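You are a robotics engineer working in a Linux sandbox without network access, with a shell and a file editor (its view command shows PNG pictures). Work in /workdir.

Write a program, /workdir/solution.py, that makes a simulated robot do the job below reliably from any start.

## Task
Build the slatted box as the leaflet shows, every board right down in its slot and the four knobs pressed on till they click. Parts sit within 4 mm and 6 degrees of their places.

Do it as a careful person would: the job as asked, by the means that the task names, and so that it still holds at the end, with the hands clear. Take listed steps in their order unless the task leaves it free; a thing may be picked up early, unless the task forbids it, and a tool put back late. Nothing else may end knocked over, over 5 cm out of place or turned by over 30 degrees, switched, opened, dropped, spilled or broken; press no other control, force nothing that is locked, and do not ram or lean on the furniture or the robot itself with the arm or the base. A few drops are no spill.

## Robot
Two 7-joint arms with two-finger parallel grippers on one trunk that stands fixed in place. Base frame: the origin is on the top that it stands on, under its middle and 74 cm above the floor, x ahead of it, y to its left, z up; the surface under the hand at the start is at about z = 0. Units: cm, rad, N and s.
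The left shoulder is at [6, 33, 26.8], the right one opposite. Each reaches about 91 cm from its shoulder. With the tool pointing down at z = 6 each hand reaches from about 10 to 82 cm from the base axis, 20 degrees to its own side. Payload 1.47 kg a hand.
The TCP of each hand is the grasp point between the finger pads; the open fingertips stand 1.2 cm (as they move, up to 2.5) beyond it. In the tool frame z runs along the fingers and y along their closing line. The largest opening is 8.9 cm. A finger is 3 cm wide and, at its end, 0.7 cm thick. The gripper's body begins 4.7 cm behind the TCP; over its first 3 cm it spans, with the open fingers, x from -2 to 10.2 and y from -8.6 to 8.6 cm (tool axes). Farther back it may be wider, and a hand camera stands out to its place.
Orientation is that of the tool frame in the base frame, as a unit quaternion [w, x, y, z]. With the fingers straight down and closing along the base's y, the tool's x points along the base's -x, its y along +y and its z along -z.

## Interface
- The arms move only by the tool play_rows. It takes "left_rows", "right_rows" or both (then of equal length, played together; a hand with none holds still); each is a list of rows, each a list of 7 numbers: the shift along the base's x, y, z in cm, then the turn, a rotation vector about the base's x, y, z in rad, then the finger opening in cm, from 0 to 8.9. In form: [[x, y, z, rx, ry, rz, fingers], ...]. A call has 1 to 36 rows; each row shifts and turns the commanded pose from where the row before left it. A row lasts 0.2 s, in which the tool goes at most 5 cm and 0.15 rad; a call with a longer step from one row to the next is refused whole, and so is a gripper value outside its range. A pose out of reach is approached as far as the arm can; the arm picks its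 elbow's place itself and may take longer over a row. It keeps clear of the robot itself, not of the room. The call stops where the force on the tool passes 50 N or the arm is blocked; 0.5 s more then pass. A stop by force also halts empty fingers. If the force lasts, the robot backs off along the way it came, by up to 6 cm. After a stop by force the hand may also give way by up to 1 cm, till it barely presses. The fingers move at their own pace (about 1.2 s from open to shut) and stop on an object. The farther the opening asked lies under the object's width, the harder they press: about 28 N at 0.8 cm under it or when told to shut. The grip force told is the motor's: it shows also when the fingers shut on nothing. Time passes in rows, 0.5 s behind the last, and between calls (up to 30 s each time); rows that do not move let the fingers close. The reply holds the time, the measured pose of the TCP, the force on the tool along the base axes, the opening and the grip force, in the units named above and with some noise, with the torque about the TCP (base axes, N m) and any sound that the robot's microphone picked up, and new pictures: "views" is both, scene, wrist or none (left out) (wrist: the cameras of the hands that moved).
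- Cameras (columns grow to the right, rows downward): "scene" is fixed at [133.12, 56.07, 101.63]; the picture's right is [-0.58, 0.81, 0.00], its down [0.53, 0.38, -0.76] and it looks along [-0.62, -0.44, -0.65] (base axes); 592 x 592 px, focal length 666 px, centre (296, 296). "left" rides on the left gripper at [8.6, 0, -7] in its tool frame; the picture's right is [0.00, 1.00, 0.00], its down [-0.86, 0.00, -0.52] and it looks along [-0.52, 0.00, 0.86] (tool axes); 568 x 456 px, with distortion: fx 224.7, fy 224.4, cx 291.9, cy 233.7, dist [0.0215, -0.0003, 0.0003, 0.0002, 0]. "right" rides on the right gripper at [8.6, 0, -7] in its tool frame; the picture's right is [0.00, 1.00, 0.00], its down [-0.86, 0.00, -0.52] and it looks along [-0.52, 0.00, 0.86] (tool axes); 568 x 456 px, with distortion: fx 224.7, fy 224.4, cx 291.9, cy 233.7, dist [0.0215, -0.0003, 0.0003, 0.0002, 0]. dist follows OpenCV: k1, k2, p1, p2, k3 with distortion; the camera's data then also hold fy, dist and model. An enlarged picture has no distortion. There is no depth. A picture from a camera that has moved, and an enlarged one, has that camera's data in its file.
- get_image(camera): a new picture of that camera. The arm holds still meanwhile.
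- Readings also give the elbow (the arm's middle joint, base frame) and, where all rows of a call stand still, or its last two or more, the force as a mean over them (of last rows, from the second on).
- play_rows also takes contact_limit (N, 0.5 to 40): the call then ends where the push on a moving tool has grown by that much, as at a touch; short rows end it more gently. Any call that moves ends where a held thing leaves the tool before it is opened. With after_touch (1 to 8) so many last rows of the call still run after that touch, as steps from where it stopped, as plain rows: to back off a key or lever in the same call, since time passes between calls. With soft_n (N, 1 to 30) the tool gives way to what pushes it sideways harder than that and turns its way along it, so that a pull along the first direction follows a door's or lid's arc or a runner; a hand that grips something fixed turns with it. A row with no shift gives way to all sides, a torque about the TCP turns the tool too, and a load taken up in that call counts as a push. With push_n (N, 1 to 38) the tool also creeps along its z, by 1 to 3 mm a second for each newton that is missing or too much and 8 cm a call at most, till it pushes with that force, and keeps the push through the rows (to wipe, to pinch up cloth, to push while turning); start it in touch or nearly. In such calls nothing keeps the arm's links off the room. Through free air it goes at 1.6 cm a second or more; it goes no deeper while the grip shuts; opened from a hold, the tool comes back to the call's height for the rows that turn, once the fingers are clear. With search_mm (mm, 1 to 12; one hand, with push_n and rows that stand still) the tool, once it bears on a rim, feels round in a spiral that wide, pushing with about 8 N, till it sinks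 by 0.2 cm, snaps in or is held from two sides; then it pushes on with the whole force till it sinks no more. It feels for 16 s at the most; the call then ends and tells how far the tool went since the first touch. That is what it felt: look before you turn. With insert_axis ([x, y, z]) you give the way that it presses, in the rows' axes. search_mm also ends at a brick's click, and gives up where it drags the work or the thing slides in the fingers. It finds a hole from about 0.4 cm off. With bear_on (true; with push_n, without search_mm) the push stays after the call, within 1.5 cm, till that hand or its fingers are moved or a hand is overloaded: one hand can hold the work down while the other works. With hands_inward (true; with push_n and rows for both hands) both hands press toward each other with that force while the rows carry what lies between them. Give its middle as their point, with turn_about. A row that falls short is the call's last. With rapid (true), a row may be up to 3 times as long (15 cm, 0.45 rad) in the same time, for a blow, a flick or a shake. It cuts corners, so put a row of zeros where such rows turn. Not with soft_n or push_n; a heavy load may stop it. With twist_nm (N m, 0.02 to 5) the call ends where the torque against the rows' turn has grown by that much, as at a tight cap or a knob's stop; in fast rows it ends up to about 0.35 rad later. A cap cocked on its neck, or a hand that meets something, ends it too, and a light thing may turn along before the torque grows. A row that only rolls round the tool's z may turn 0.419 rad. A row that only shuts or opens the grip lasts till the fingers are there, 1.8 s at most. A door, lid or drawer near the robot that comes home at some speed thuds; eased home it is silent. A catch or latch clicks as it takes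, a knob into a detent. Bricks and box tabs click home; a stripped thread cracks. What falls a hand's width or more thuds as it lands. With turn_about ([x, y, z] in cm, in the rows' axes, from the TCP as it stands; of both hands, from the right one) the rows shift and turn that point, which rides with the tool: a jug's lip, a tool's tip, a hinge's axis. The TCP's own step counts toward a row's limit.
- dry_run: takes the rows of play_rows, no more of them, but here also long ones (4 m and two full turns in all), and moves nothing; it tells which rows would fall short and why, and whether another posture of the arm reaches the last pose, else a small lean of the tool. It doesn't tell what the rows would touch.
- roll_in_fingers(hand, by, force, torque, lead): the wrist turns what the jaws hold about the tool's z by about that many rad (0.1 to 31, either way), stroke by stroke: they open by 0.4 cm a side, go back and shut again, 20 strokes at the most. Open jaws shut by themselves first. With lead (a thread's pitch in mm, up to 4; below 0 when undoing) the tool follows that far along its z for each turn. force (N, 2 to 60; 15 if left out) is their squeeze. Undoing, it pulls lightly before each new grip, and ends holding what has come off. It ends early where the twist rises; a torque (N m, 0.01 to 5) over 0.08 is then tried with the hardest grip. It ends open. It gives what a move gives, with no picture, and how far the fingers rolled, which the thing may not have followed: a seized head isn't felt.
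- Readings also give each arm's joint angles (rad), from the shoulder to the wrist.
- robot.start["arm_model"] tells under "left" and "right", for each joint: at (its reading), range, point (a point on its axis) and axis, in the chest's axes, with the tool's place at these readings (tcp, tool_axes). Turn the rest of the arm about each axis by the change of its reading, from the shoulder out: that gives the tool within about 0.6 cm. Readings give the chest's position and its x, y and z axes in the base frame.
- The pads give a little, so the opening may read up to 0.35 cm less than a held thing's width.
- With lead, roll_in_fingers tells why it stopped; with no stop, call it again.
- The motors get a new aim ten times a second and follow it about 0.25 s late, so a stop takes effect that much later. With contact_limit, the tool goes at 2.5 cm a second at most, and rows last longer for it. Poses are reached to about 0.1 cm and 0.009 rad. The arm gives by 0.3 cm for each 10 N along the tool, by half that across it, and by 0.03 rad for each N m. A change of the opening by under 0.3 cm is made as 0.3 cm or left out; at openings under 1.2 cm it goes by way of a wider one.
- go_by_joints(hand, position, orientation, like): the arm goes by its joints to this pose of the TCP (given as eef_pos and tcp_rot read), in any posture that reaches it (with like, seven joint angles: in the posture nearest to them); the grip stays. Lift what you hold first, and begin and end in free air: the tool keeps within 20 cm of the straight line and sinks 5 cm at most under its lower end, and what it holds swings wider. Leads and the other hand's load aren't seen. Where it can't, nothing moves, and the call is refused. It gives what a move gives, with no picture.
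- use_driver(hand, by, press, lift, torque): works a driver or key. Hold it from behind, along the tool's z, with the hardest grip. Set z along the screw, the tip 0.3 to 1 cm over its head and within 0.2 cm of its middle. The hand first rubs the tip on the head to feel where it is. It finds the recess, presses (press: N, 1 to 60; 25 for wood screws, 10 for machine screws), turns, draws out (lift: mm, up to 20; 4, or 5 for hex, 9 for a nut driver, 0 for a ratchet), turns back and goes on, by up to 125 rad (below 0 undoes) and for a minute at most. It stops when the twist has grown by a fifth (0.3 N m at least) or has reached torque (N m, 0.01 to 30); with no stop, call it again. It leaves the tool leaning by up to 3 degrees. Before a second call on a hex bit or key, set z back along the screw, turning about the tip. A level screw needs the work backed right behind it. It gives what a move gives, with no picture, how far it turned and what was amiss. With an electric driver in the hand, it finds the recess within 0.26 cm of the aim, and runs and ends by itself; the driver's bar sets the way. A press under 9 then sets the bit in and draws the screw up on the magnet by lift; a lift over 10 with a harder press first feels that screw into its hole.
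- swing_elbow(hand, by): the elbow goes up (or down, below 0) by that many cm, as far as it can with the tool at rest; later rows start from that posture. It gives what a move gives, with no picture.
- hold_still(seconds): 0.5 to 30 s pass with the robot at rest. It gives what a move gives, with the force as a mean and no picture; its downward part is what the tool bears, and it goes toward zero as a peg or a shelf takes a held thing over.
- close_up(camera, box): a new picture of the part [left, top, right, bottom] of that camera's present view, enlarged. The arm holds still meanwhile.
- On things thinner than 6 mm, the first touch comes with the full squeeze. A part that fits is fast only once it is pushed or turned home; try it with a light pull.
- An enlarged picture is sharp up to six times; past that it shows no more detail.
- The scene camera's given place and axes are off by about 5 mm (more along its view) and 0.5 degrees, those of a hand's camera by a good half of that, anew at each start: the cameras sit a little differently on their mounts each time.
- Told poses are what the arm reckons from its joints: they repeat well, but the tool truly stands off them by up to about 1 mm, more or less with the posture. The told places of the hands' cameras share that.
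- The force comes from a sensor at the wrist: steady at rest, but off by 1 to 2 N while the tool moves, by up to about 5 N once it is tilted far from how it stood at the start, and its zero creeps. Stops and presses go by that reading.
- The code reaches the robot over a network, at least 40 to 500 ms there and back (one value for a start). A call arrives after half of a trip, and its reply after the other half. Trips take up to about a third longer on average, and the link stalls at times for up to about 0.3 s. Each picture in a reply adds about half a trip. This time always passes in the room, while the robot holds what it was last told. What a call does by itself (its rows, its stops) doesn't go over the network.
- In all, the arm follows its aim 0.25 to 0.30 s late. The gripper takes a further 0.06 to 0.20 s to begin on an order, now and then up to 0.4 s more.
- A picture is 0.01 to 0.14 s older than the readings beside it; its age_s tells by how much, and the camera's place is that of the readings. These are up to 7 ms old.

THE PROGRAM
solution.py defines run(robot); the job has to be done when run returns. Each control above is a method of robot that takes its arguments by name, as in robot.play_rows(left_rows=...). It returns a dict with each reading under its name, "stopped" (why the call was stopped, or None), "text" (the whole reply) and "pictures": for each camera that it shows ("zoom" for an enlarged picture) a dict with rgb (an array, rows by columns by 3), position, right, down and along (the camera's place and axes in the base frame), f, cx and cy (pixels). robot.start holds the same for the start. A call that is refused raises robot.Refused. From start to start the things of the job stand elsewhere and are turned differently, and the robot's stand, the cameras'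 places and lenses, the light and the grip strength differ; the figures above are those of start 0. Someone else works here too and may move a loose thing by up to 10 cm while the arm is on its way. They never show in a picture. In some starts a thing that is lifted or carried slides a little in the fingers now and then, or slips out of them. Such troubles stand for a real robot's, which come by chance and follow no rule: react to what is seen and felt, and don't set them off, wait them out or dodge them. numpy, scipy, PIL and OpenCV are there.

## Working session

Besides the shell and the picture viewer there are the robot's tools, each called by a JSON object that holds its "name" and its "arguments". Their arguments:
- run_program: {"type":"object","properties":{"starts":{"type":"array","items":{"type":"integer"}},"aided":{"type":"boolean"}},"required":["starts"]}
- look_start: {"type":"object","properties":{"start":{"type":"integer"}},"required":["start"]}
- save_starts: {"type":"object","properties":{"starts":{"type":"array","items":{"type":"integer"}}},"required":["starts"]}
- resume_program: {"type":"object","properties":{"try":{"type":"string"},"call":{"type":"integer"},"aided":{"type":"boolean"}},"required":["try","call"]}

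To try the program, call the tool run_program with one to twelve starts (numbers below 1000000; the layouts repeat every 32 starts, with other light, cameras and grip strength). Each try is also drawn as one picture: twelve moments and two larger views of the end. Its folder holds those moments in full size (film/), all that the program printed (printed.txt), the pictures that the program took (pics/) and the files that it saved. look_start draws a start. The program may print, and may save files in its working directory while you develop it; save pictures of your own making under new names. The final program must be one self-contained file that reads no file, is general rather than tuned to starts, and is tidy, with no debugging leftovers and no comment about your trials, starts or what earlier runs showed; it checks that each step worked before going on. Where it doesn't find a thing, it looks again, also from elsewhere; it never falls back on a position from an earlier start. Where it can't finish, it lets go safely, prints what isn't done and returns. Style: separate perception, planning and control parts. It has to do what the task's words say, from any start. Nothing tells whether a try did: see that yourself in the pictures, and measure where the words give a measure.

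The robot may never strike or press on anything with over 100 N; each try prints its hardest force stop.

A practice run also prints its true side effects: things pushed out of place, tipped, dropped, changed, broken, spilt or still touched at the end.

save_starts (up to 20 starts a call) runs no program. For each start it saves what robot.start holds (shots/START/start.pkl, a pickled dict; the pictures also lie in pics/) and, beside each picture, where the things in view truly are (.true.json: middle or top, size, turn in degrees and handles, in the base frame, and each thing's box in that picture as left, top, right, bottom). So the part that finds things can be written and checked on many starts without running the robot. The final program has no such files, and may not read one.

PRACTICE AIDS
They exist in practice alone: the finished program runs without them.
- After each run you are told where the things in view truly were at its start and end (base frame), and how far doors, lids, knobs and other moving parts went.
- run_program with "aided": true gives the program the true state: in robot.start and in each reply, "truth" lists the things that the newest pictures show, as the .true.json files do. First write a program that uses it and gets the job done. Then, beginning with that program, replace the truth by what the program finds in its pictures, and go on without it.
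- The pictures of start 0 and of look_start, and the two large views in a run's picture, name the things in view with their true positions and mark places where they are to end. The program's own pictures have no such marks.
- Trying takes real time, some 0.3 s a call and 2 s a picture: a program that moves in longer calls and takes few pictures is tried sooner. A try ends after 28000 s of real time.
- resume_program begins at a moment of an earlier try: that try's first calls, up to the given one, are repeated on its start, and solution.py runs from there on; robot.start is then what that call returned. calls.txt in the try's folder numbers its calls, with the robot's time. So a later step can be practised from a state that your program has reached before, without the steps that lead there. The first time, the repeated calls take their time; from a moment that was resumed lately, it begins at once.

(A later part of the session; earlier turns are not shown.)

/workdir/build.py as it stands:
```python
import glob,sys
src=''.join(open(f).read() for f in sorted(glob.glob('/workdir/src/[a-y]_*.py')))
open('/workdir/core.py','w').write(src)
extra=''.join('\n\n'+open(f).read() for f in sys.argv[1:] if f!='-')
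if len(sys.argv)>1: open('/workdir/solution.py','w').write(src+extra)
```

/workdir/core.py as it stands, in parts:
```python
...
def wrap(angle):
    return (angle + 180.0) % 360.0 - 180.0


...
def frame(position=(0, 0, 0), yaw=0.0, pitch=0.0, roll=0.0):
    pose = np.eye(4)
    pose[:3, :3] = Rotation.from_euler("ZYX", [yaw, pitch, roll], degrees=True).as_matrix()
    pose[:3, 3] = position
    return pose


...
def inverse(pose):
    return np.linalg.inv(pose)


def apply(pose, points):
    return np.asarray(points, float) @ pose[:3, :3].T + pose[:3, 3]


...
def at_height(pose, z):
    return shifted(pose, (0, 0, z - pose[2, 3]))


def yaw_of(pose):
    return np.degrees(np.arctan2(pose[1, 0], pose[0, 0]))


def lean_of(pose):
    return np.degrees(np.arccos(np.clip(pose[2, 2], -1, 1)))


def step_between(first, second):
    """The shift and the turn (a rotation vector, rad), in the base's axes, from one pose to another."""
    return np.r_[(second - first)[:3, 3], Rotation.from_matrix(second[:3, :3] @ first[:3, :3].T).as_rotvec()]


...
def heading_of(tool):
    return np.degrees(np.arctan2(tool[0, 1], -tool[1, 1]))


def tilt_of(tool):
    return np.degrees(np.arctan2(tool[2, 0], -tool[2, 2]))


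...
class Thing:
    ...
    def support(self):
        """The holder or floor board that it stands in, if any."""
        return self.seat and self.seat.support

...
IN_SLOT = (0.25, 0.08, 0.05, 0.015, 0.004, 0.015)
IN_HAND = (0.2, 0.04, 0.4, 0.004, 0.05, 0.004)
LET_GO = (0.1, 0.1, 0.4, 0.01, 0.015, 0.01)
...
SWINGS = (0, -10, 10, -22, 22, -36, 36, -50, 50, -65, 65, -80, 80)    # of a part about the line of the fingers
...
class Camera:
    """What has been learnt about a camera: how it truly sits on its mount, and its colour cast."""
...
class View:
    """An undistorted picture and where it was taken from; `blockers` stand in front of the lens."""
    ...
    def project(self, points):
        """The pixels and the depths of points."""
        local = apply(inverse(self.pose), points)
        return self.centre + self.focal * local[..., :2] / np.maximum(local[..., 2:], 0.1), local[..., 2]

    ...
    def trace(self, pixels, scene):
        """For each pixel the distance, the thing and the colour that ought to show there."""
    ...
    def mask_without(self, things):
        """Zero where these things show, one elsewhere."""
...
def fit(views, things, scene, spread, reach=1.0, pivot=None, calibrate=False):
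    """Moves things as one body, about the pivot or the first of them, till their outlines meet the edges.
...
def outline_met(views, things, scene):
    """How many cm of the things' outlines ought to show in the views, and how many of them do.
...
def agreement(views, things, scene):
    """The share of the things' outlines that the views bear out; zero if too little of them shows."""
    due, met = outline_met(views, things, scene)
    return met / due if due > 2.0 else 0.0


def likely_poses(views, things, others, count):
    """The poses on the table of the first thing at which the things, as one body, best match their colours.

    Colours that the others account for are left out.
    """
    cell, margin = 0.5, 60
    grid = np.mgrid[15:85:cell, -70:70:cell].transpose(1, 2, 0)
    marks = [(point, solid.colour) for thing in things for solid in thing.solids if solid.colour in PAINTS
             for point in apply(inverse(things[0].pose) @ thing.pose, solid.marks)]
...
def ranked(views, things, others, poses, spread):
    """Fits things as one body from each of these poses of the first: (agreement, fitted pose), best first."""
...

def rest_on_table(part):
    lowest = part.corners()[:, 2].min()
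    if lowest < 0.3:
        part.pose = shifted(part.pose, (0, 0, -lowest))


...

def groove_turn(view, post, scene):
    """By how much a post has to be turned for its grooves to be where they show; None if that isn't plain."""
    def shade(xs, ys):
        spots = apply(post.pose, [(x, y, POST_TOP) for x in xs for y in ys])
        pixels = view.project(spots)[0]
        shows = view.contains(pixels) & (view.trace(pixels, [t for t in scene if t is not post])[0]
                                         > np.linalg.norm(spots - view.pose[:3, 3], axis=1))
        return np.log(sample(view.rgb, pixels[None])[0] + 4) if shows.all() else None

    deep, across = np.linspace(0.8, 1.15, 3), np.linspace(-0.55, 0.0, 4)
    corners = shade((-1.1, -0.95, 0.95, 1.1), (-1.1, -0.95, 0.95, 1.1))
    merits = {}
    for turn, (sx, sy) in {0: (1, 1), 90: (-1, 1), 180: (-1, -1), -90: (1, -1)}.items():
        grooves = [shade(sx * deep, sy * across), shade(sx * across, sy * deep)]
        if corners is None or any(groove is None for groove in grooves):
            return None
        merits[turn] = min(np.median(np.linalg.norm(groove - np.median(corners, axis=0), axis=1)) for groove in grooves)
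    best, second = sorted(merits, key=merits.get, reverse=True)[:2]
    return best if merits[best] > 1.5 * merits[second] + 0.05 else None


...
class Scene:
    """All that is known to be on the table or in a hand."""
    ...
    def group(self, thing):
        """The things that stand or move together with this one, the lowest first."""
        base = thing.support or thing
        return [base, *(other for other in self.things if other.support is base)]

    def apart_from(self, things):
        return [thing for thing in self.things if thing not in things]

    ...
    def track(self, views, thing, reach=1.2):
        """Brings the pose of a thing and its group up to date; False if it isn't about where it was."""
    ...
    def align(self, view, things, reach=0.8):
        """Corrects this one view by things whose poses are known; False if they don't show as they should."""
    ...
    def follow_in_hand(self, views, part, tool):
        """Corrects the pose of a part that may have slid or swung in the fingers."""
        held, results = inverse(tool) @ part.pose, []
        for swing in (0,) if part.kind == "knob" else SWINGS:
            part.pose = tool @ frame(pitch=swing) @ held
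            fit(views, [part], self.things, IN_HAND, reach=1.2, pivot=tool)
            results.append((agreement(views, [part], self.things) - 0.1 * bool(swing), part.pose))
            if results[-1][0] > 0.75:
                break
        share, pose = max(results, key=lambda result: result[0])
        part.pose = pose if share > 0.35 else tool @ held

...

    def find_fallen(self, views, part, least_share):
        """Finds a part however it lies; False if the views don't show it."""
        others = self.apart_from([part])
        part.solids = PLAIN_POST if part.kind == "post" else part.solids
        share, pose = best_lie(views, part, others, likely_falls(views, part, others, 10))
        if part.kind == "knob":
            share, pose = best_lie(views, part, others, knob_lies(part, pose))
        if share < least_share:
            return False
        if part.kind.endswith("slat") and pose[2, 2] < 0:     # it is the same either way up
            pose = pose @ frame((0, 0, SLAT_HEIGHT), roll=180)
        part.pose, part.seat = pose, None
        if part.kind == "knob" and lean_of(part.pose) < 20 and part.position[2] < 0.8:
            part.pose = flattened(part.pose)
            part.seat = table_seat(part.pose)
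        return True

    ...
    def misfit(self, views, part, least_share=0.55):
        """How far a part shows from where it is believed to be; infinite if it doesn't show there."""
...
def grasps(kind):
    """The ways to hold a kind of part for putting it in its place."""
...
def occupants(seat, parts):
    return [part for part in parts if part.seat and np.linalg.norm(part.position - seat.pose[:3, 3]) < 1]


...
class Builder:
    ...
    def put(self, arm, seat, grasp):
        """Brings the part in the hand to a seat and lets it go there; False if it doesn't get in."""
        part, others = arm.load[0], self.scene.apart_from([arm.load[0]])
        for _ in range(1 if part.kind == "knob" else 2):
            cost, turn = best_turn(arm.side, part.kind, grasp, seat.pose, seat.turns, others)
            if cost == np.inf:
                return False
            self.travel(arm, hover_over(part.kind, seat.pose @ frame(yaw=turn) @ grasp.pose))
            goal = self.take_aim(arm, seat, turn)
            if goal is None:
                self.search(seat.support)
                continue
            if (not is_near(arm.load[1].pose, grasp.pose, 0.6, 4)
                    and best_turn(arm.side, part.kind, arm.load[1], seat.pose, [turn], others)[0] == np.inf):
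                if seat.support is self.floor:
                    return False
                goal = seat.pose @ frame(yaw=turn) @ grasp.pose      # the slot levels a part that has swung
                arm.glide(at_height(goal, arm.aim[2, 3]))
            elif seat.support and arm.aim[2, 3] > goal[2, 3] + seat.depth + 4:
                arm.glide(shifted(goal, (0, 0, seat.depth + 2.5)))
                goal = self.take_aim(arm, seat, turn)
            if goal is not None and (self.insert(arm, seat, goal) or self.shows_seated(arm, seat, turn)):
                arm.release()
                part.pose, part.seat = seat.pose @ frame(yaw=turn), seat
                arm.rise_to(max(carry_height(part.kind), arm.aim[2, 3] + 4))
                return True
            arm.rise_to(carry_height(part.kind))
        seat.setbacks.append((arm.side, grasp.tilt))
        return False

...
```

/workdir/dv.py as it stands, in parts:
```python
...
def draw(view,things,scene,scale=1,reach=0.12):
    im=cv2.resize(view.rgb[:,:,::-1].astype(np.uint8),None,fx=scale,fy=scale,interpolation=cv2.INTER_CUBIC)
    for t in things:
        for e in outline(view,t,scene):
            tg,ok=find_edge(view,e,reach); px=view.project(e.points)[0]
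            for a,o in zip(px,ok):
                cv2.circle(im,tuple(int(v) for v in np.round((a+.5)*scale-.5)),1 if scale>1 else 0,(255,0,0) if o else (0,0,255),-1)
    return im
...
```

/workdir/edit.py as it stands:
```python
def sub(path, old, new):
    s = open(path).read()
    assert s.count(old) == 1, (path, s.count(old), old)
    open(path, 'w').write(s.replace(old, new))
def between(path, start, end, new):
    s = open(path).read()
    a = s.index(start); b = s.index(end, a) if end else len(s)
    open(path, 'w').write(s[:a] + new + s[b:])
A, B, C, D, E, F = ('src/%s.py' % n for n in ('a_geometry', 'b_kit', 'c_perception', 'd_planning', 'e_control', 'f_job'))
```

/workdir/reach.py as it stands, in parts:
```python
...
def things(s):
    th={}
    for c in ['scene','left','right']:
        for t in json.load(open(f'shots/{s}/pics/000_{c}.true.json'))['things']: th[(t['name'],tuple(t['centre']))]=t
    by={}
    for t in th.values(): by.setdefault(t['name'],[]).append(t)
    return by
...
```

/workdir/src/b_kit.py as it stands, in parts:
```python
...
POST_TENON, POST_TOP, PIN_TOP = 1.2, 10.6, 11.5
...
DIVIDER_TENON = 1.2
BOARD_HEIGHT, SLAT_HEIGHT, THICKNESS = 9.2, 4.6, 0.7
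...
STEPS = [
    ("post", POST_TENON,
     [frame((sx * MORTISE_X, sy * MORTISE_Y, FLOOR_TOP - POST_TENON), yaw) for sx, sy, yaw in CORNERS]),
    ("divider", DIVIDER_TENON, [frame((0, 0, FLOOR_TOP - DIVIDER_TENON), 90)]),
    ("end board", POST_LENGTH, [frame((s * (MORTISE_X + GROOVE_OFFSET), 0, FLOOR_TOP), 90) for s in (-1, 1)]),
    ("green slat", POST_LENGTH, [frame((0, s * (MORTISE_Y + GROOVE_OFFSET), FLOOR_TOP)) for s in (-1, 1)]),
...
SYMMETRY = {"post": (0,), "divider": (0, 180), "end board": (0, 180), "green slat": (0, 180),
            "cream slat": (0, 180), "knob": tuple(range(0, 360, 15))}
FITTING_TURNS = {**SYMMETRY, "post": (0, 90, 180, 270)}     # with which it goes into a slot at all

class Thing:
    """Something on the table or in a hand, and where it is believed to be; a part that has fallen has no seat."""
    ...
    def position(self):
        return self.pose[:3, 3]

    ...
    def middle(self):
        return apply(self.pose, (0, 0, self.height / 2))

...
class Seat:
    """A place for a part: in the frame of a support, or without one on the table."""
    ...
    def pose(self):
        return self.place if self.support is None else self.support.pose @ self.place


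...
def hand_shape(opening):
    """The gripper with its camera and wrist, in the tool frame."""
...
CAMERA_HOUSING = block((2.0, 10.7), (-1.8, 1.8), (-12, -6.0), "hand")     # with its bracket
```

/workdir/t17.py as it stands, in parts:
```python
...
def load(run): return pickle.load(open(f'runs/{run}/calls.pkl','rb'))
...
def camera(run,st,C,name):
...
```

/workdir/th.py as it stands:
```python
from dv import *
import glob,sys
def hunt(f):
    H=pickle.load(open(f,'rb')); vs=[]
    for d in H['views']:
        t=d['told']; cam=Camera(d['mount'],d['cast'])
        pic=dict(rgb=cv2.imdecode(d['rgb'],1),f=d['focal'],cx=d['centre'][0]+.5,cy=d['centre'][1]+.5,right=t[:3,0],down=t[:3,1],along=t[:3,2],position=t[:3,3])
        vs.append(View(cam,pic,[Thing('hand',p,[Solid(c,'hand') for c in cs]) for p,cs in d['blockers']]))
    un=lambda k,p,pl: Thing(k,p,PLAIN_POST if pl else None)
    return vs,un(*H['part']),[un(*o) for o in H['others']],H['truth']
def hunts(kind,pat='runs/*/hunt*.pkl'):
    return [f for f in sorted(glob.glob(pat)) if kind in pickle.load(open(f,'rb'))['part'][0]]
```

View /workdir/pics/pv.png

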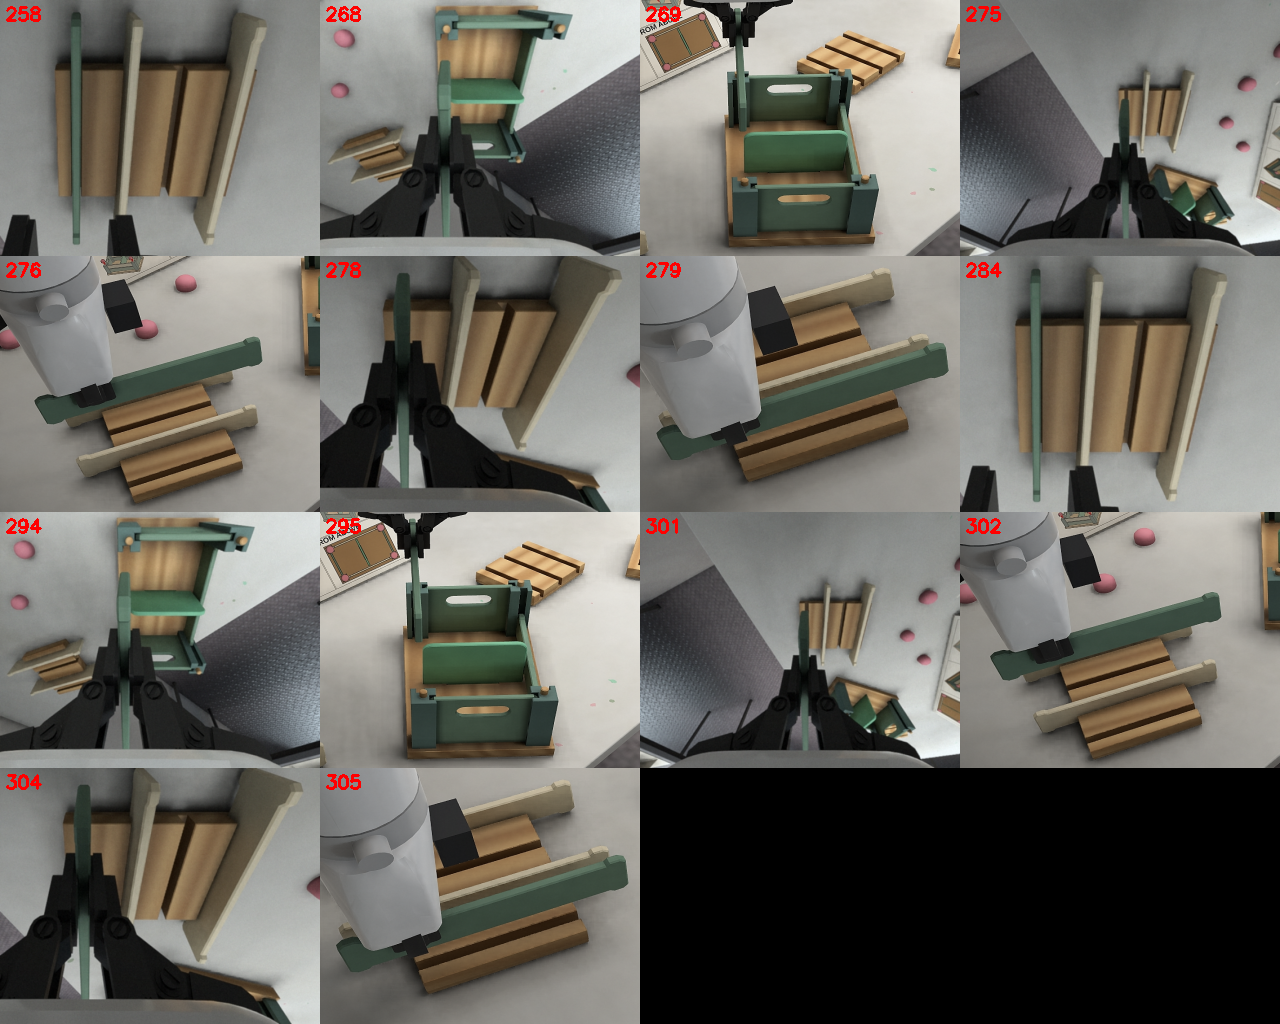

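```bash
cd /workdir && cat runs/023_start130/pics/268_zoom.json | tr -d '\n ' | cut -c1-500; echo; cat > t37.py <<'E'
from dv import *
import json
R='runs/023_start130/pics/'
def pic(n):
    c=json.load(open(R+n+'.json')); c['rgb']=cv2.imread(R+n+'.png')[:,:,::-1].copy(); return c
cam=Camera(np.eye(4)); sc=Camera(np.eye(4))
View(cam,pic('008_zoom')).hue; View(sc,pic('000_scene')).hue
v0=View(Camera(np.eye(4)),pic('000_right'))
eye=np.eye(4); eye[:3,3]=(8.6,0,-7); a=np.radians(31.0); eye[:3,:3]=np.column_stack([(0,1,0),(-np.cos(a),0,-np.sin(a)),(-np.sin(a),0,np.cos(a))])
def tool(n): return View(cam,pic(n)).told@inverse(eye)
fl=Thing('floor',frame((56.8,1.5,0),-45)); S=Scene(); S.things=[fl]
for kind,depth,places in STEPS[:4]:
    for p in places:
        t=Thing(kind,fl.pose@p,seat=Seat(kind,p,fl,depth,(0,)))
        if kind!='green slat' or t.position[1]>0: S.things.append(t)
T0=tool('258_zoom'); print(T0[:3,3],tilt_of(T0),heading_of(T0))
for a,b in (('268','269'),('294','295'),('320','321')):
  T=tool(a+'_zoom'); seat=fl.pose@STEPS[3][2][0]
  g=min((inverse(seat@frame(yaw=t)@g.pose)@at_height(T,(seat@g.pose)[2,3]) ,) and (np.linalg.norm(step_between(seat@frame(yaw=t)@g.pose,at_height(T,(seat@g.pose)[2,3]))*[1,1,1,10,10,10]),i,g) for t in (0,180) for i,g in enumerate(grasps('green slat')))
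  print(a,T[:3,3].round(1),g[0],g[2].pose[:3,3],g[2].tilt); g=g[2]
  part=Thing('green slat',T@inverse(g.pose)); S.things.append(part)
  hand=Thing('hand',T,hand_shape(0.7))
  near=View(cam,pic(a+'_zoom'),[hand]); far=View(sc,pic(b+'_zoom'),[Thing('hand',T,[*hand_shape(0.7),CAMERA_HOUSING])])
  print(S.track([near],fl),S.align(far,[t for t in S.group(fl)],2))
  held=inverse(T)@part.pose; ims=[]
  for sw in SWINGS:
    part.pose=T@frame(pitch=sw)@held
    fit([near,far],[part],S.things,IN_HAND,reach=1.2,pivot=T)
    d=inverse(T)@part.pose@inverse(held)
    print(sw,d[:3,3].round(2),np.degrees(step_between(np.eye(4),d)[4]).round(1),[np.round(outline_met([v],[part],S.things),0).tolist() for v in (near,far)],round(agreement([near,far],[part],S.things),2))
    if sw==0 and a=='268': cv2.imwrite('pics/pv.png',np.hstack([cv2.resize(draw(v,[part],S.things),(640,560)) for v in (near,far)]))
  S.things.remove(part); break
E
python t37.py
```

```text
{"position":[42.72,6.8,31.5],"right":[0.7041,0.7102,-0.0024],"down":[0.6106,-0.6037,0.5127],"along":[0.3626,-0.3624,-0.8586],"f":295.1,"cx":227.5,"cy":173.1,"age_s":0.042}

[ 60.20607583 -38.49156897  24.52455167] -0.09739076092201192 -112.04292895515839
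268 [48.8  0.7 24.5] 0.3066628108672842 [5.2        0.         4.72342671] 0
True True
0 [ 0.08 -0.21  0.08] -1.2 [[24.0, 21.0], [35.0, 19.0]] 0.69
-10 [ 0.05 -0.21  0.54] -4.0 [[24.0, 21.0], [35.0, 19.0]] 0.67
10 [-0.16 -0.21  0.13] 4.6 [[31.0, 28.0], [37.0, 20.0]] 0.71
-22 [ 0.02 -0.2   0.39] -20.6 [[17.0, 10.0], [28.0, 16.0]] 0.59
22 [-0.31 -0.2  -0.19] 16.7 [[26.0, 22.0], [36.0, 17.0]] 0.62
-36 [ 0.09 -0.21 -0.27] -33.7 [[14.0, 9.0], [14.0, 13.0]] 0.78
36 [-0.34 -0.14 -0.29] 35.0 [[14.0, 10.0], [31.0, 12.0]] 0.5
-50 [ 0.01 -0.13  0.14] -50.1 [[12.0, 6.0], [10.0, 8.0]] 0.64
50 [-0.04 -0.08  0.02] 50.8 [[8.0, 4.0], [29.0, 12.0]] 0.45
-65 [-0.01 -0.14  0.34] -65.1 [[12.0, 6.0], [14.0, 13.0]] 0.73
65 [ 0.14 -0.03  0.52] 68.3 [[9.0, 4.0], [29.0, 13.0]] 0.45
-80 [-0.04 -0.12  0.55] -79.3 [[5.0, 3.0], [16.0, 15.0]] 0.87
80 [ 0.02 -0.06 -0.04] 80.0 [[14.0, 4.0], [27.0, 10.0]] 0.36
```

View /workdir/pics/pv.png

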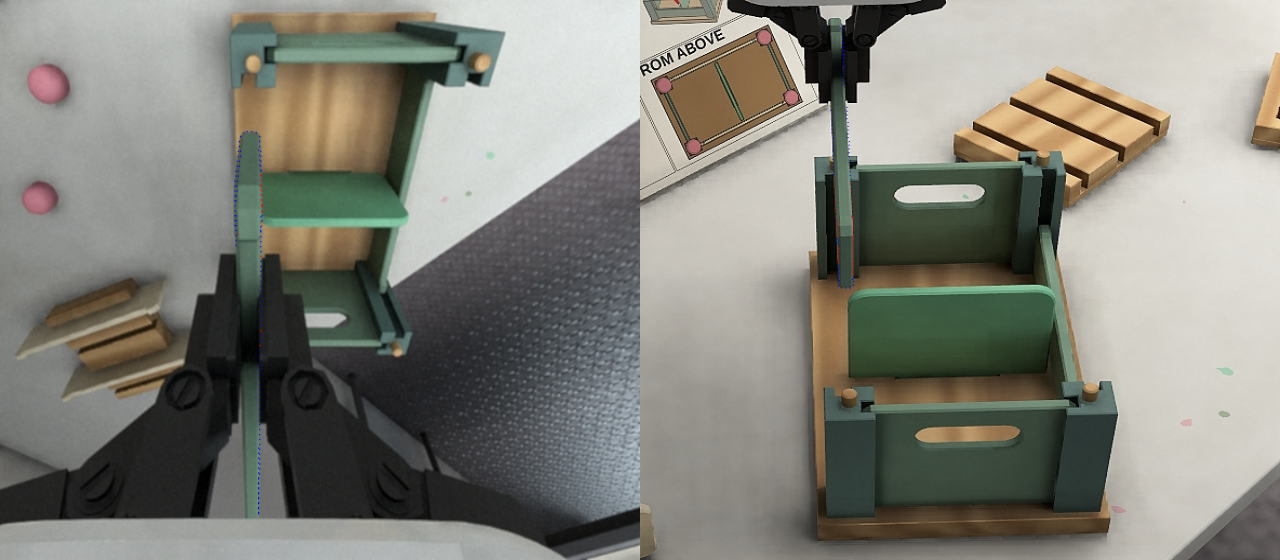

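```bash
cd /workdir && grep -l replay *.py; cat $(grep -l replay t*.py | tail -1); ls runs/*/hunt*.pkl | wc -l; cat t26.py; du -sh runs; df -h . | tail -1
```

```text
hook.py
460
from th import *
import sys
def seats_for(things,kind):
    out=[]
    for t in things:
        if t.kind in HOLDERS:
            d,sl=HOLDERS[t.kind]; out+=[Seat(k,frame(p),t,d,FITTING_TURNS[k]) for k,p in sl if k==kind]
        if t.kind=='floor': out+=[Seat(k,p,t,d,FITTING_TURNS[k]) for k,d,ps in STEPS for p in ps if k==kind and k in('post','divider')]
    return [s for s in out if all(np.linalg.norm(t.position-s.pose[:3,3])>1 for t in things if t.kind==kind)]
def case(f):
    vs,part,others,truth=hunt(f); sc=Scene(); sc.things=others+[part]; ok=sc.find_fallen(vs,part,.55); return ok,vs,part,sc
if __name__=='__main__':
  ims=[]
  for f in sys.argv[1:]:
    ok,vs,part,sc=case('runs/'+f+'.pkl'); t0=time.time()
    t=part.kind!='knob' and rescue(sc.things,part,seats_for(sc.apart_from([part]),part.kind)) or laying_down(sc.things,part)
    print(f,part.kind,ok,part.middle.round(1),round(lean_of(part.pose)),part.pose[:3,:3].T[:,2].round(2),t and (t.side,t.grasp.by_rims,round(t.cost,1),t.grasp.tilt,round(tilt_of(part.pose@t.grasp.pose)),round(lean_of(t.seat.pose)),t.seat.pose[:3,3].round(1)),'%.0fs'%(time.time()-t0))
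    ims.append(cv2.resize(draw(vs[-1],[part],sc.things),(380,380)))
  cv2.imwrite('pics/a.png',np.hstack(ims))
7.8G	runs
/dev/vda        252G  9.6G   72G  12% /
```

```bash
cd /workdir && cat th.py; mkdir -p cases && cat > replay.py <<'E'
import sys,os,pickle,cv2,numpy as np,importlib.util,tempfile
run=sys.argv[1]; d='/workdir/runs/'+run
start,C=pickle.load(open(d+'/calls.pkl','rb'))
os.chdir(tempfile.mkdtemp())
spec=importlib.util.spec_from_file_location('old',d+'/solution.py'); m=importlib.util.module_from_spec(spec); sys.modules['old']=m; spec.loader.exec_module(m)
m._STATE['replay']=True
class Rob:
    class Refused(Exception): pass
    def __init__(s): s.start=start; s.i=0
    def __getattr__(s,name):
        def f(**kw):
            n,k,rep=C[s.i]; s.i+=1
            assert n==name,(s.i,n,name)
            rep=dict(rep); rep['pictures']={a:dict(v,rgb=cv2.imdecode(v['rgb'],1)) for a,v in rep['pictures'].items()}
            C[s.i-1]=None
            return rep
        return f
rob=Rob()
def dump(tag,self,views,part,tool):
    pack=lambda t:(t.kind,t.pose,t.solids is m.PLAIN_POST)
    pickle.dump(dict(views=[dict(rgb=cv2.imencode('.png',v.rgb.astype(np.uint8))[1],focal=v.focal,centre=v.centre,told=v.told,mount=v.camera.mount,cast=v.camera.cast,blockers=[(b.pose,[s.corners for s in b.solids]) for b in v.blockers]) for v in views],others=[pack(t) for t in self.things if t is not part],part=pack(part),truth=m._STATE['truth'],tool=tool),open('/workdir/cases/%s_%s_%03d.pkl'%(tag,run,rob.i),'wb'))
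f0,r0=m.Scene.follow_in_hand,m.Scene.refit
def f(self,views,part,tool):
    if part.kind!='knob': dump('hand',self,views,part,tool)
    return f0(self,views,part,tool)
def r(self,views,part):
    dump('refit',self,views,part,None); return r0(self,views,part)
m.Scene.follow_in_hand,m.Scene.refit=f,r
m.run(rob); print(run,rob.i,len(C))
E
(ls runs | grep -E "^02[02]_" | OMP_NUM_THREADS=1 OPENBLAS_NUM_THREADS=1 xargs -P2 -n1 python replay.py > replay.txt 2>&1 &) ; sleep 240; cat replay.txt | cut -c1-200; ls cases | wc -l
```

```text
from dv import *
import glob,sys
def hunt(f):
    H=pickle.load(open(f,'rb')); vs=[]
    for d in H['views']:
        t=d['told']; cam=Camera(d['mount'],d['cast'])
        pic=dict(rgb=cv2.imdecode(d['rgb'],1),f=d['focal'],cx=d['centre'][0]+.5,cy=d['centre'][1]+.5,right=t[:3,0],down=t[:3,1],along=t[:3,2],position=t[:3,3])
        vs.append(View(cam,pic,[Thing('hand',p,[Solid(c,'hand') for c in cs]) for p,cs in d['blockers']]))
    un=lambda k,p,pl: Thing(k,p,PLAIN_POST if pl else None)
    return vs,un(*H['part']),[un(*o) for o in H['others']],H['truth']
def hunts(kind,pat='runs/*/hunt*.pkl'):
    return [f for f in sorted(glob.glob(pat)) if kind in pickle.load(open(f,'rb'))['part'][0]]
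calls 327 real 86 cpu 86
020_start65 327 327
calls 406 real 98 cpu 98
020_start66 406 406
90
```

```bash
cd /workdir && cat > e7.py <<'E'
from edit import *
sub(B, '''FITTING_TURNS = {**SYMMETRY''', '''# Turned end over end and lifted by this much, a part looks nearly the same.
FLIP_HEIGHTS = {"post": POST_TENON + POST_TOP, "divider": DIVIDER_TENON + BOARD_HEIGHT, "end board": BOARD_HEIGHT}
FITTING_TURNS = {**SYMMETRY''')
sub(C, '''def likely_poses(''', '''def colour_scores(views, part, poses, others):
    """How well the colours in the views bear out each of these poses of a part, in square cm."""
    guesses, scores = [Thing(part.kind, pose, part.solids) for pose in poses], np.zeros(len(poses))
    for view in views:
        pixels = 3 * np.argwhere(view.mask_without(guesses)[::3, ::3].T == 0)
        area = (3 * view.project(part.middle)[1] / view.focal) ** 2
        distance, _, backdrop = view.trace(pixels, others)
        for k, guess in enumerate(guesses):
            nearest, _, colours = view.trace(pixels, [guess])
            colours = np.where(nearest < distance, colours, backdrop)
            for colour in set(colours):
                likeness = view.likeness[{"tenon": "wood", "hand": "plain"}.get(colour, colour)]
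                scores[k] += area * likeness.T[tuple(pixels[colours == colour].T)].sum()
    return scores


def likely_poses(''')
E
python e7.py; python build.py; cat > t38.py <<'E'
from th import *
fs=sorted(glob.glob('runs/02[0-2]*/hunt*.pkl'))+sorted(glob.glob('runs/01[6-9]*/hunt*.pkl'))
import re
for f in fs:
    H=pickle.load(open(f,'rb'))
    if H['part'][0] not in FLIP_HEIGHTS or len(H['views'])!=3: continue
    n=int(f[-7:-4]); L=open(f[:-11]+'log.txt').read()
    if sys.argv[1] not in H['part'][0]: continue
    vs,part,others,truth=hunt(f); sc=Scene(); sc.things=others+[part]
    if not sc.find_fallen(vs,part,.6): continue
    t0=time.time(); poses=[part.pose,part.pose@frame((0,0,FLIP_HEIGHTS[part.kind]),roll=180)]
    s=colour_scores(vs,part,poses,others); t1=time.time()-t0
    print(f[5:-4],part.kind,part.middle.round(1),round(lean_of(part.pose)),'margin %.1f'%(s[0]-s[1]),'%.1fs'%t1,flush=True)
E
timeout 560 python t38.py post | head -40; cat replay.txt | grep -v calls | wc -l
```

```text
020_start68/hunt106 post [55.4  9.3  3.2] 90 margin 2.3 0.0s
020_start68/hunt113 post [55.4  9.2  3.2] 90 margin 2.3 0.0s
020_start69/hunt056 post [ 57.2 -25.4   1.8] 96 margin 2.5 0.0s
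020_start69/hunt063 post [ 57.2 -25.4   1.9] 97 margin 2.7 0.0s
021_start11/hunt703 post [63.8 14.   1.3] 90 margin 5.4 0.0s
021_start11/hunt714 post [63.9 14.   1.4] 91 margin 6.1 0.0s
021_start11/hunt773 post [48.8 -2.6  2.3] 77 margin 1.9 0.0s
021_start11/hunt780 post [48.8 -2.7  2.2] 79 margin 2.7 0.0s
021_start14/hunt711 post [59.4  9.1  3. ] 91 margin 0.2 0.0s
021_start14/hunt718 post [59.2  9.   3.1] 91 margin 1.3 0.0s
021_start17/hunt350 post [29.6  4.8  3.9] 122 margin -2.2 0.0s
021_start17/hunt397 post [59.9 38.1 15.7] 67 margin -0.0 0.0s
021_start20/hunt587 post [45.5 20.4  1.3] 90 margin -3.0 0.0s
021_start20/hunt594 post [45.6 20.4  1.3] 90 margin 5.0 0.0s
021_start23/hunt379 post [65.1 15.9  2.6] 104 margin 5.1 0.0s
021_start23/hunt386 post [65.1 15.9  2.7] 105 margin 4.7 0.0s
021_start5/hunt381 post [ 47.1 -10.7   3.3] 92 margin 1.4 0.0s
021_start5/hunt389 post [ 47.3 -10.7   3.2] 90 margin 2.0 0.0s
021_start8/hunt323 post [53.5 16.1  5.8] 0 margin 2.4 0.0s
021_start8/hunt330 post [53.4 16.   5.8] 0 margin 5.0 0.0s
022_start83/hunt051 post [48.6 -8.4  7.5] 0 margin 5.0 0.0s
022_start83/hunt059 post [48.5 -8.4  7.5] 0 margin 5.8 0.0s
022_start84/hunt069 post [45.  23.6  1.4] 89 margin -5.1 0.0s
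022_start84/hunt078 post [45.2 23.5  1.3] 90 margin 6.6 0.0s
019_start1/hunt180 post [63.6  0.2  1.3] 90 margin 6.2 0.0s
019_start1/hunt189 post [63.5  0.3  1.3] 90 margin 5.2 0.0s
019_start1/hunt215 post [55.5 -2.7  3.2] 90 margin 3.3 0.0s
019_start1/hunt226 post [55.6 -2.7  3.2] 90 margin 4.3 0.0s
019_start1/hunt249 post [66.8  5.3  1.3] 90 margin 4.5 0.0s
019_start1/hunt259 post [66.7  5.4  1.3] 90 margin 4.5 0.0s
019_start13/hunt121 post [64.3 -4.1  3.7] 103 margin 3.5 0.0s
019_start13/hunt135 post [64.6 -3.7  4.3] 92 margin 2.7 0.0s
019_start22/hunt137 post [ 43.9 -14.7   1.4] 91 margin 5.3 0.0s
019_start22/hunt145 post [ 43.9 -14.6   1.3] 90 margin 6.9 0.0s
019_start27/hunt171 post [55.  20.7 11.3] 90 margin 4.2 0.0s
019_start27/hunt178 post [55.  20.7 11.3] 90 margin 3.8 0.0s
019_start5/hunt113 post [ 56.8 -27.9   1.6] 92 margin 2.0 0.0s
019_start5/hunt120 post [ 56.9 -27.8   1.7] 93 margin 2.7 0.0s
019_start9/hunt174 post [ 57.2 -11.1   3.1] 91 margin 3.1 0.0s
019_start9/hunt181 post [ 57.2 -11.1   3.1] 90 margin 3.7 0.0s
10
```

```bash
cd /workdir && (timeout 280 python t38.py divider; timeout 280 python t38.py "end b") | awk '{print $1,$2,$(NF-3),$(NF-1)}' | tr '\n' ';'; cat replay.txt | grep -v calls | wc -l
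```

```text
021_start11/hunt854 divider 90 29.8;021_start11/hunt861 divider 90 35.0;021_start14/hunt777 divider 90 33.5;021_start14/hunt785 divider 90 36.0;021_start2/hunt447 divider 90 21.8;021_start2/hunt463 divider 87 20.9;021_start20/hunt659 divider 180 13.3;021_start20/hunt668 divider 180 15.6;021_start20/hunt681 divider 90 32.9;021_start20/hunt688 divider 90 33.6;021_start23/hunt480 divider 89 27.5;021_start23/hunt489 divider 90 34.2;021_start5/hunt449 divider 90 32.6;021_start8/hunt376 divider 89 23.3;021_start8/hunt385 divider 89 35.1;022_start76/hunt146 divider 78 32.7;022_start79/hunt126 divider 83 28.1;022_start79/hunt133 divider 83 31.9;022_start80/hunt127 divider 90 33.0;022_start80/hunt134 divider 90 35.3;019_start1/hunt311 divider 89 27.0;019_start1/hunt318 divider 89 30.8;019_start13/hunt207 divider 82 15.1;019_start13/hunt216 divider 82 17.7;019_start22/hunt193 divider 75 29.7;019_start22/hunt200 divider 73 32.4;019_start5/hunt171 divider 89 26.7;019_start5/hunt181 divider 90 35.5;019_start9/hunt230 divider 90 31.2;019_start9/hunt238 divider 90 36.9;021_start11/hunt653 end 15 13.1;021_start11/hunt662 end 15 0.1;021_start14/hunt609 end 90 20.9;021_start14/hunt617 end 90 33.7;021_start14/hunt627 end 91 36.4;021_start14/hunt634 end 90 36.8;021_start14/hunt645 end 90 38.6;021_start14/hunt652 end 91 39.0;021_start14/hunt663 end 100 0.0;021_start14/hunt670 end 92 0.0;021_start17/hunt279 end 89 25.6;021_start17/hunt291 end 90 41.5;021_start2/hunt289 end 90 37.4;021_start2/hunt296 end 90 40.2;021_start20/hunt397 end 57 0.0;021_start20/hunt404 end 72 23.8;021_start20/hunt422 end 72 25.3;021_start20/hunt429 end 72 27.1;021_start20/hunt441 end 73 25.4;021_start20/hunt448 end 72 26.7;021_start20/hunt467 end 77 28.5;021_start20/hunt474 end 77 29.8;021_start20/hunt485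 end 77 29.0;021_start20/hunt492 end 77 31.4;021_start20/hunt503 end 78 29.5;021_start20/hunt510 end 78 32.7;021_start20/hunt521 end 90 36.1;021_start20/hunt528 end 90 36.1;021_start23/hunt330 end 0 22.4;021_start23/hunt338 end 0 4.8;021_start5/hunt328 end 79 1.2;021_start5/hunt338 end 0 10.3;15
```

```bash
cd /workdir && cat > t39.py <<'E'
from th import *
fs=sorted(glob.glob('cases/hand_*.pkl'))[int(sys.argv[1])::int(sys.argv[2])]
out=[]
for f in fs:
    vs,part,others,truth=hunt(f); tool=pickle.load(open(f,'rb'))['tool']; scene=others+[part]
    held=inverse(tool)@part.pose; rec={}
    for pre in (0,)+((int(np.random.default_rng(len(out)).choice([-60,-30,-15,-7,7,15,30,60])),) if len(out)%2 else ()):
        poses=[];dm=[];ang=[]
        for sw in SWINGS:
            part.pose=tool@frame(pitch=sw+pre)@held
            fit(vs,[part],scene,IN_HAND,reach=1.2,pivot=tool); poses.append(part.pose); dm.append(outline_met(vs,[part],scene))
            d=inverse(tool)@part.pose@inverse(held); ang.append([np.degrees(step_between(np.eye(4),d)[4]),*d[:3,3]])
        rec[pre]=(np.array(ang),np.array(dm),colour_scores(vs,part,poses,others))
    out.append((f,part.kind,len(vs),rec)); pickle.dump(out,open('t39_%s.pkl'%sys.argv[1],'wb'))
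E
sleep 500; cat replay.txt | grep -v calls | tr '\n' ';' | cut -c1-700; ls cases/hand* | wc -l
```

```text
020_start65 327 327;020_start66 406 406;Not sure that the cream slat at [56.  2.] is right in its place.;020_start67 397 397;Can't go on: too many attempts at a knob.;Not done: knob, 2 of 4.;020_start64 872 872;Can't go on: a knob has fallen and can't be found.;Not done: knob, 1 of 4.;020_start68 672 672;020_start69 460 460;020_start70 348 348;020_start71 358 358;020_start72 391 391;020_start73 337 337;020_start75 448 448;Can't go on: a divider can't be passed to the other hand.;Not done: divider, 1 of 1.;Not done: end board, 2 of 2.;Not done: green slat, 2 of 2.;Not done: cream slat, 2 of 2.;Not done: knob, 4 of 4.;022_start76 192 192;022_start77 380 380;020_start74 903 903;Can't go on: too
472
```

```bash
cd /workdir && for i in $(seq 55); do pgrep -f replay.py >/dev/null || break; sleep 10; done; pgrep -f replay.py | wc -l; ls cases/hand* | wc -l; (OMP_NUM_THREADS=1 OPENBLAS_NUM_THREADS=1 python t39.py 0 2 > o1.txt 2>&1 &); (OMP_NUM_THREADS=1 OPENBLAS_NUM_THREADS=1 python t39.py 1 2 > o2.txt 2>&1 &)
```

```text
0
623
```

```bash
cd /workdir && sleep 560; cat o1.txt o2.txt; cat > t40.py <<'E'
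import pickle,numpy as np
O=pickle.load(open('t39_0.pkl','rb'))+pickle.load(open('t39_1.pkl','rb')); print(len(O))
sh=lambda dm: dm[:,1]/np.maximum(dm[:,0],2)
print('unswung belief: cases where a far guess wins on colour')
for f,k,nv,rec in O:
    a,dm,c=rec[0]; s=sh(dm); b=c.argmax()
    if abs(a[b,0]-a[0,0])>2 or s[0]<0.6: print(f[11:-4],k,nv,'s0 %.2f a0 %.1f | best a %.1f s %.2f gain %.1f'%(s[0],a[0,0],a[b,0],s[b],c[b]-c[0]))
print('swung belief'); n=0
for f,k,nv,rec in O:
    for pre in rec:
        if pre:
            n+=1; t=rec[0][0][0,0]; a,dm,c=rec[pre]; s=sh(dm); b=c.argmax()
            old=0 if s[0]>.75 else next((i for i in range(1,9) if s[i]>.85),None)
            if old is None: old=(s-0.1*(np.arange(len(s))>0))[:9].argmax()
            if abs(a[b,0]-t)>2.5 or abs(a[old,0]-t)>2.5: print(f[11:-4],k,nv,'pre',pre,'s0 %.2f err0 %.0f | colour err %.1f gain %.1f | old err %.1f'%(s[0],a[0,0]-t,a[b,0]-t,c[b]-c[0],a[old,0]-t))
print(n)
E
python t40.py | head -90
```

```text
332
unswung belief: cases where a far guess wins on colour
020_start68_246 green slat 2 s0 0.89 a0 -0.5 | best a 3.3 s 0.91 gain 0.0
020_start71_194 green slat 2 s0 0.93 a0 -0.2 | best a -2.4 s 0.92 gain 0.0
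020_start71_231 cream slat 2 s0 0.94 a0 0.3 | best a 2.6 s 0.91 gain 0.0
020_start71_249 cream slat 2 s0 0.81 a0 -0.7 | best a -5.8 s 0.86 gain 0.1
020_start74_121 divider 2 s0 0.86 a0 -0.1 | best a 2.7 s 0.96 gain 0.0
020_start74_180 end board 2 s0 0.97 a0 -0.1 | best a 2.3 s 0.95 gain 0.1
020_start68_302 cream slat 2 s0 0.90 a0 -0.0 | best a -11.4 s 0.81 gain 0.2
020_start71_191 green slat 2 s0 0.93 a0 0.7 | best a -1.3 s 0.90 gain 0.1
020_start74_137 end board 2 s0 0.96 a0 -0.3 | best a 2.6 s 0.96 gain 0.0
020_start74_177 end board 2 s0 0.97 a0 -0.4 | best a 1.6 s 0.97 gain 0.1
swung belief
020_start68_246 green slat 2 pre -60 s0 0.22 err0 -60 | colour err 1.0 gain 7.9 | old err -3.2
020_start69_262 green slat 2 pre 60 s0 0.07 err0 59 | colour err -0.6 gain 18.7 | old err 3.7
020_start69_279 green slat 2 pre 30 s0 0.58 err0 10 | colour err -0.1 gain 3.3 | old err 2.7
020_start70_187 green slat 2 pre 15 s0 0.78 err0 4 | colour err 0.1 gain 1.5 | old err 3.9
020_start71_212 green slat 2 pre -30 s0 0.42 err0 -29 | colour err -2.6 gain 2.5 | old err -2.6
020_start71_249 cream slat 2 pre 60 s0 0.39 err0 62 | colour err -2.7 gain 9.5 | old err 4.6
020_start72_166 divider 2 pre -15 s0 0.81 err0 -4 | colour err 0.3 gain 1.0 | old err -3.6
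020_start64_189 end board 2 pre 60 s0 0.29 err0 57 | colour err -1.5 gain 5.6 | old err 4.8
020_start68_320 cream slat 2 pre -7 s0 0.73 err0 -1 | colour err -3.1 gain 0.1 | old err -0.6
020_start71_228 cream slat 2 pre -30 s0 0.48 err0 -23 | colour err -1.2 gain 3.7 | old err -5.6
165
```

```bash
cd /workdir && cat > e8.py <<'E'
from edit import *
sub(B, '''# Turned end over end and lifted by this much, a part looks nearly the same.
FLIP_HEIGHTS = {"post": POST_TENON + POST_TOP, "divider": DIVIDER_TENON + BOARD_HEIGHT, "end board": BOARD_HEIGHT}
''', '')
between(C, '        held, results = inverse(tool) @ part.pose, []', '    def find_fallen(', '''        believed, poses = part.pose, []
        for swing in (0,) if part.kind == "knob" else SWINGS:
            part.pose = tool @ frame(pitch=swing) @ inverse(tool) @ believed
            fit(views, [part], self.things, IN_HAND, reach=1.2, pivot=tool)
            share = agreement(views, [part], self.things)
            if share > 0.85 and not swing:
                return
            if share > 0.35 or not swing:
                poses.append(part.pose if share > 0.35 else believed)
        part.pose = best_coloured(views, part, poses, self.apart_from([part]), lead=0.5)

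    def find_seated(self, views, part, seat):
        """Takes note if a part that was lost just over this seat has dropped into it; in a holder it may be askew."""
        lost, others = part.pose, self.apart_from([part])
        if not seat.support or np.linalg.norm((seat.pose - lost)[:2, 3]) > 6:
            return False
        turn = min(seat.turns, key=lambda turn: abs(wrap(yaw_of(inverse(seat.pose) @ lost) - turn)))
        part.pose = seat.pose @ frame(yaw=turn)
        if seat.support.kind in ("board holder", "slat holder"):
            along = [part.pose @ frame((shift, 0, 0)) for shift in (0, -1, 1, -2, 2, -3, 3)]
            poses = [pose for _, pose in ranked(views, [part], others, along, ALONG_SLOT)]
            part.pose = best_coloured(views, part, poses, others)
        if self.misfit(views, part) < 0.8:
            part.seat = seat
            return True
        part.pose = lost
        return False

''')
sub(C, '''IN_HAND = (''', '''ALONG_SLOT = (1.0, 0.02, 0.02, 0.002, 0.002, 0.002)
IN_HAND = (''')
between(C, 'def colour_scores(', 'def likely_poses(', '''def best_coloured(views, part, poses, others, lead=0.0):
    """That of the poses of a part which the colours in the views bear out best; the first has a lead in square cm."""
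    guesses, scores = [Thing(part.kind, pose, part.solids) for pose in poses], np.zeros(len(poses))
    scores[0] = lead
    for view in views:
        pixels = 3 * np.argwhere(view.mask_without(guesses)[::3, ::3].T == 0)
        area = (3 * view.project(part.middle)[1] / view.focal) ** 2
        distance, _, backdrop = view.trace(pixels, others)
        for k, guess in enumerate(guesses):
            nearest, _, colours = view.trace(pixels, [guess])
            colours = np.where(nearest < distance, colours, backdrop)
            for colour in set(colours):
                likeness = view.likeness[{"tenon": "wood", "hand": "plain"}.get(colour, colour)]
                scores[k] += area * likeness.T[tuple(pixels[colours == colour].T)].sum()
    return poses[scores.argmax()]


''')
sub(C, '''def groove_turn(''', '''def tell_ends_apart(views, part, others):
    """Turns a post end over end if its pin shows where its tenon was thought to be."""
    if part.kind == "post":
        flipped = part.pose @ frame((0, 0, POST_TENON + POST_TOP), roll=180)
        part.pose = best_coloured(views, part, [part.pose, flipped], others, lead=0.2)


def groove_turn(''')
sub(C, '''        part.pose, part.seat = pose, None
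        if part.kind == "knob" and''', '''        part.pose, part.seat = pose, None
        tell_ends_apart(views, part, others)
        if part.kind == "knob" and''')
sub(C, '''        rest_on_table(part)
        return agreement(''', '''        tell_ends_apart(views, part, self.apart_from([part]))
        rest_on_table(part)
        return agreement(''')
sub(D, '''    return [part for part in parts if part.seat and np.linalg.norm(part.position - seat.pose[:3, 3]) < 1]''',
 '''    return [part for part in parts if part.seat and part.distance(apply(seat.pose, [(0, 0, 1)]))[0] < 0.1]''')
sub(F, '''                if seat.support is self.floor:
                    return False
''', '''                if seat.support is self.floor:
                    break
''')
E
cp core.py core_old.py; pgrep -f t39 | wc -l; python e8.py; python t40.py | tail -n +12 | cut -c1-130 | grep -v -E "gain 0.[0-4]$" | head -40
```

```text
2
swung belief
020_start68_246 green slat 2 pre -60 s0 0.22 err0 -60 | colour err 1.0 gain 7.9 | old err -3.2
020_start69_262 green slat 2 pre 60 s0 0.07 err0 59 | colour err -0.6 gain 18.7 | old err 3.7
020_start69_279 green slat 2 pre 30 s0 0.58 err0 10 | colour err -0.1 gain 3.3 | old err 2.7
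020_start70_187 green slat 2 pre 15 s0 0.78 err0 4 | colour err 0.1 gain 1.5 | old err 3.9
020_start71_212 green slat 2 pre -30 s0 0.42 err0 -29 | colour err -2.6 gain 2.5 | old err -2.6
020_start71_249 cream slat 2 pre 60 s0 0.39 err0 62 | colour err -2.7 gain 9.5 | old err 4.6
020_start72_166 divider 2 pre -15 s0 0.81 err0 -4 | colour err 0.3 gain 1.0 | old err -3.6
020_start64_189 end board 2 pre 60 s0 0.29 err0 57 | colour err -1.5 gain 5.6 | old err 4.8
020_start68_320 cream slat 2 pre -7 s0 0.73 err0 -1 | colour err -3.1 gain 0.1 | old err -0.6
020_start71_228 cream slat 2 pre -30 s0 0.48 err0 -23 | colour err -1.2 gain 3.7 | old err -5.6
173
```

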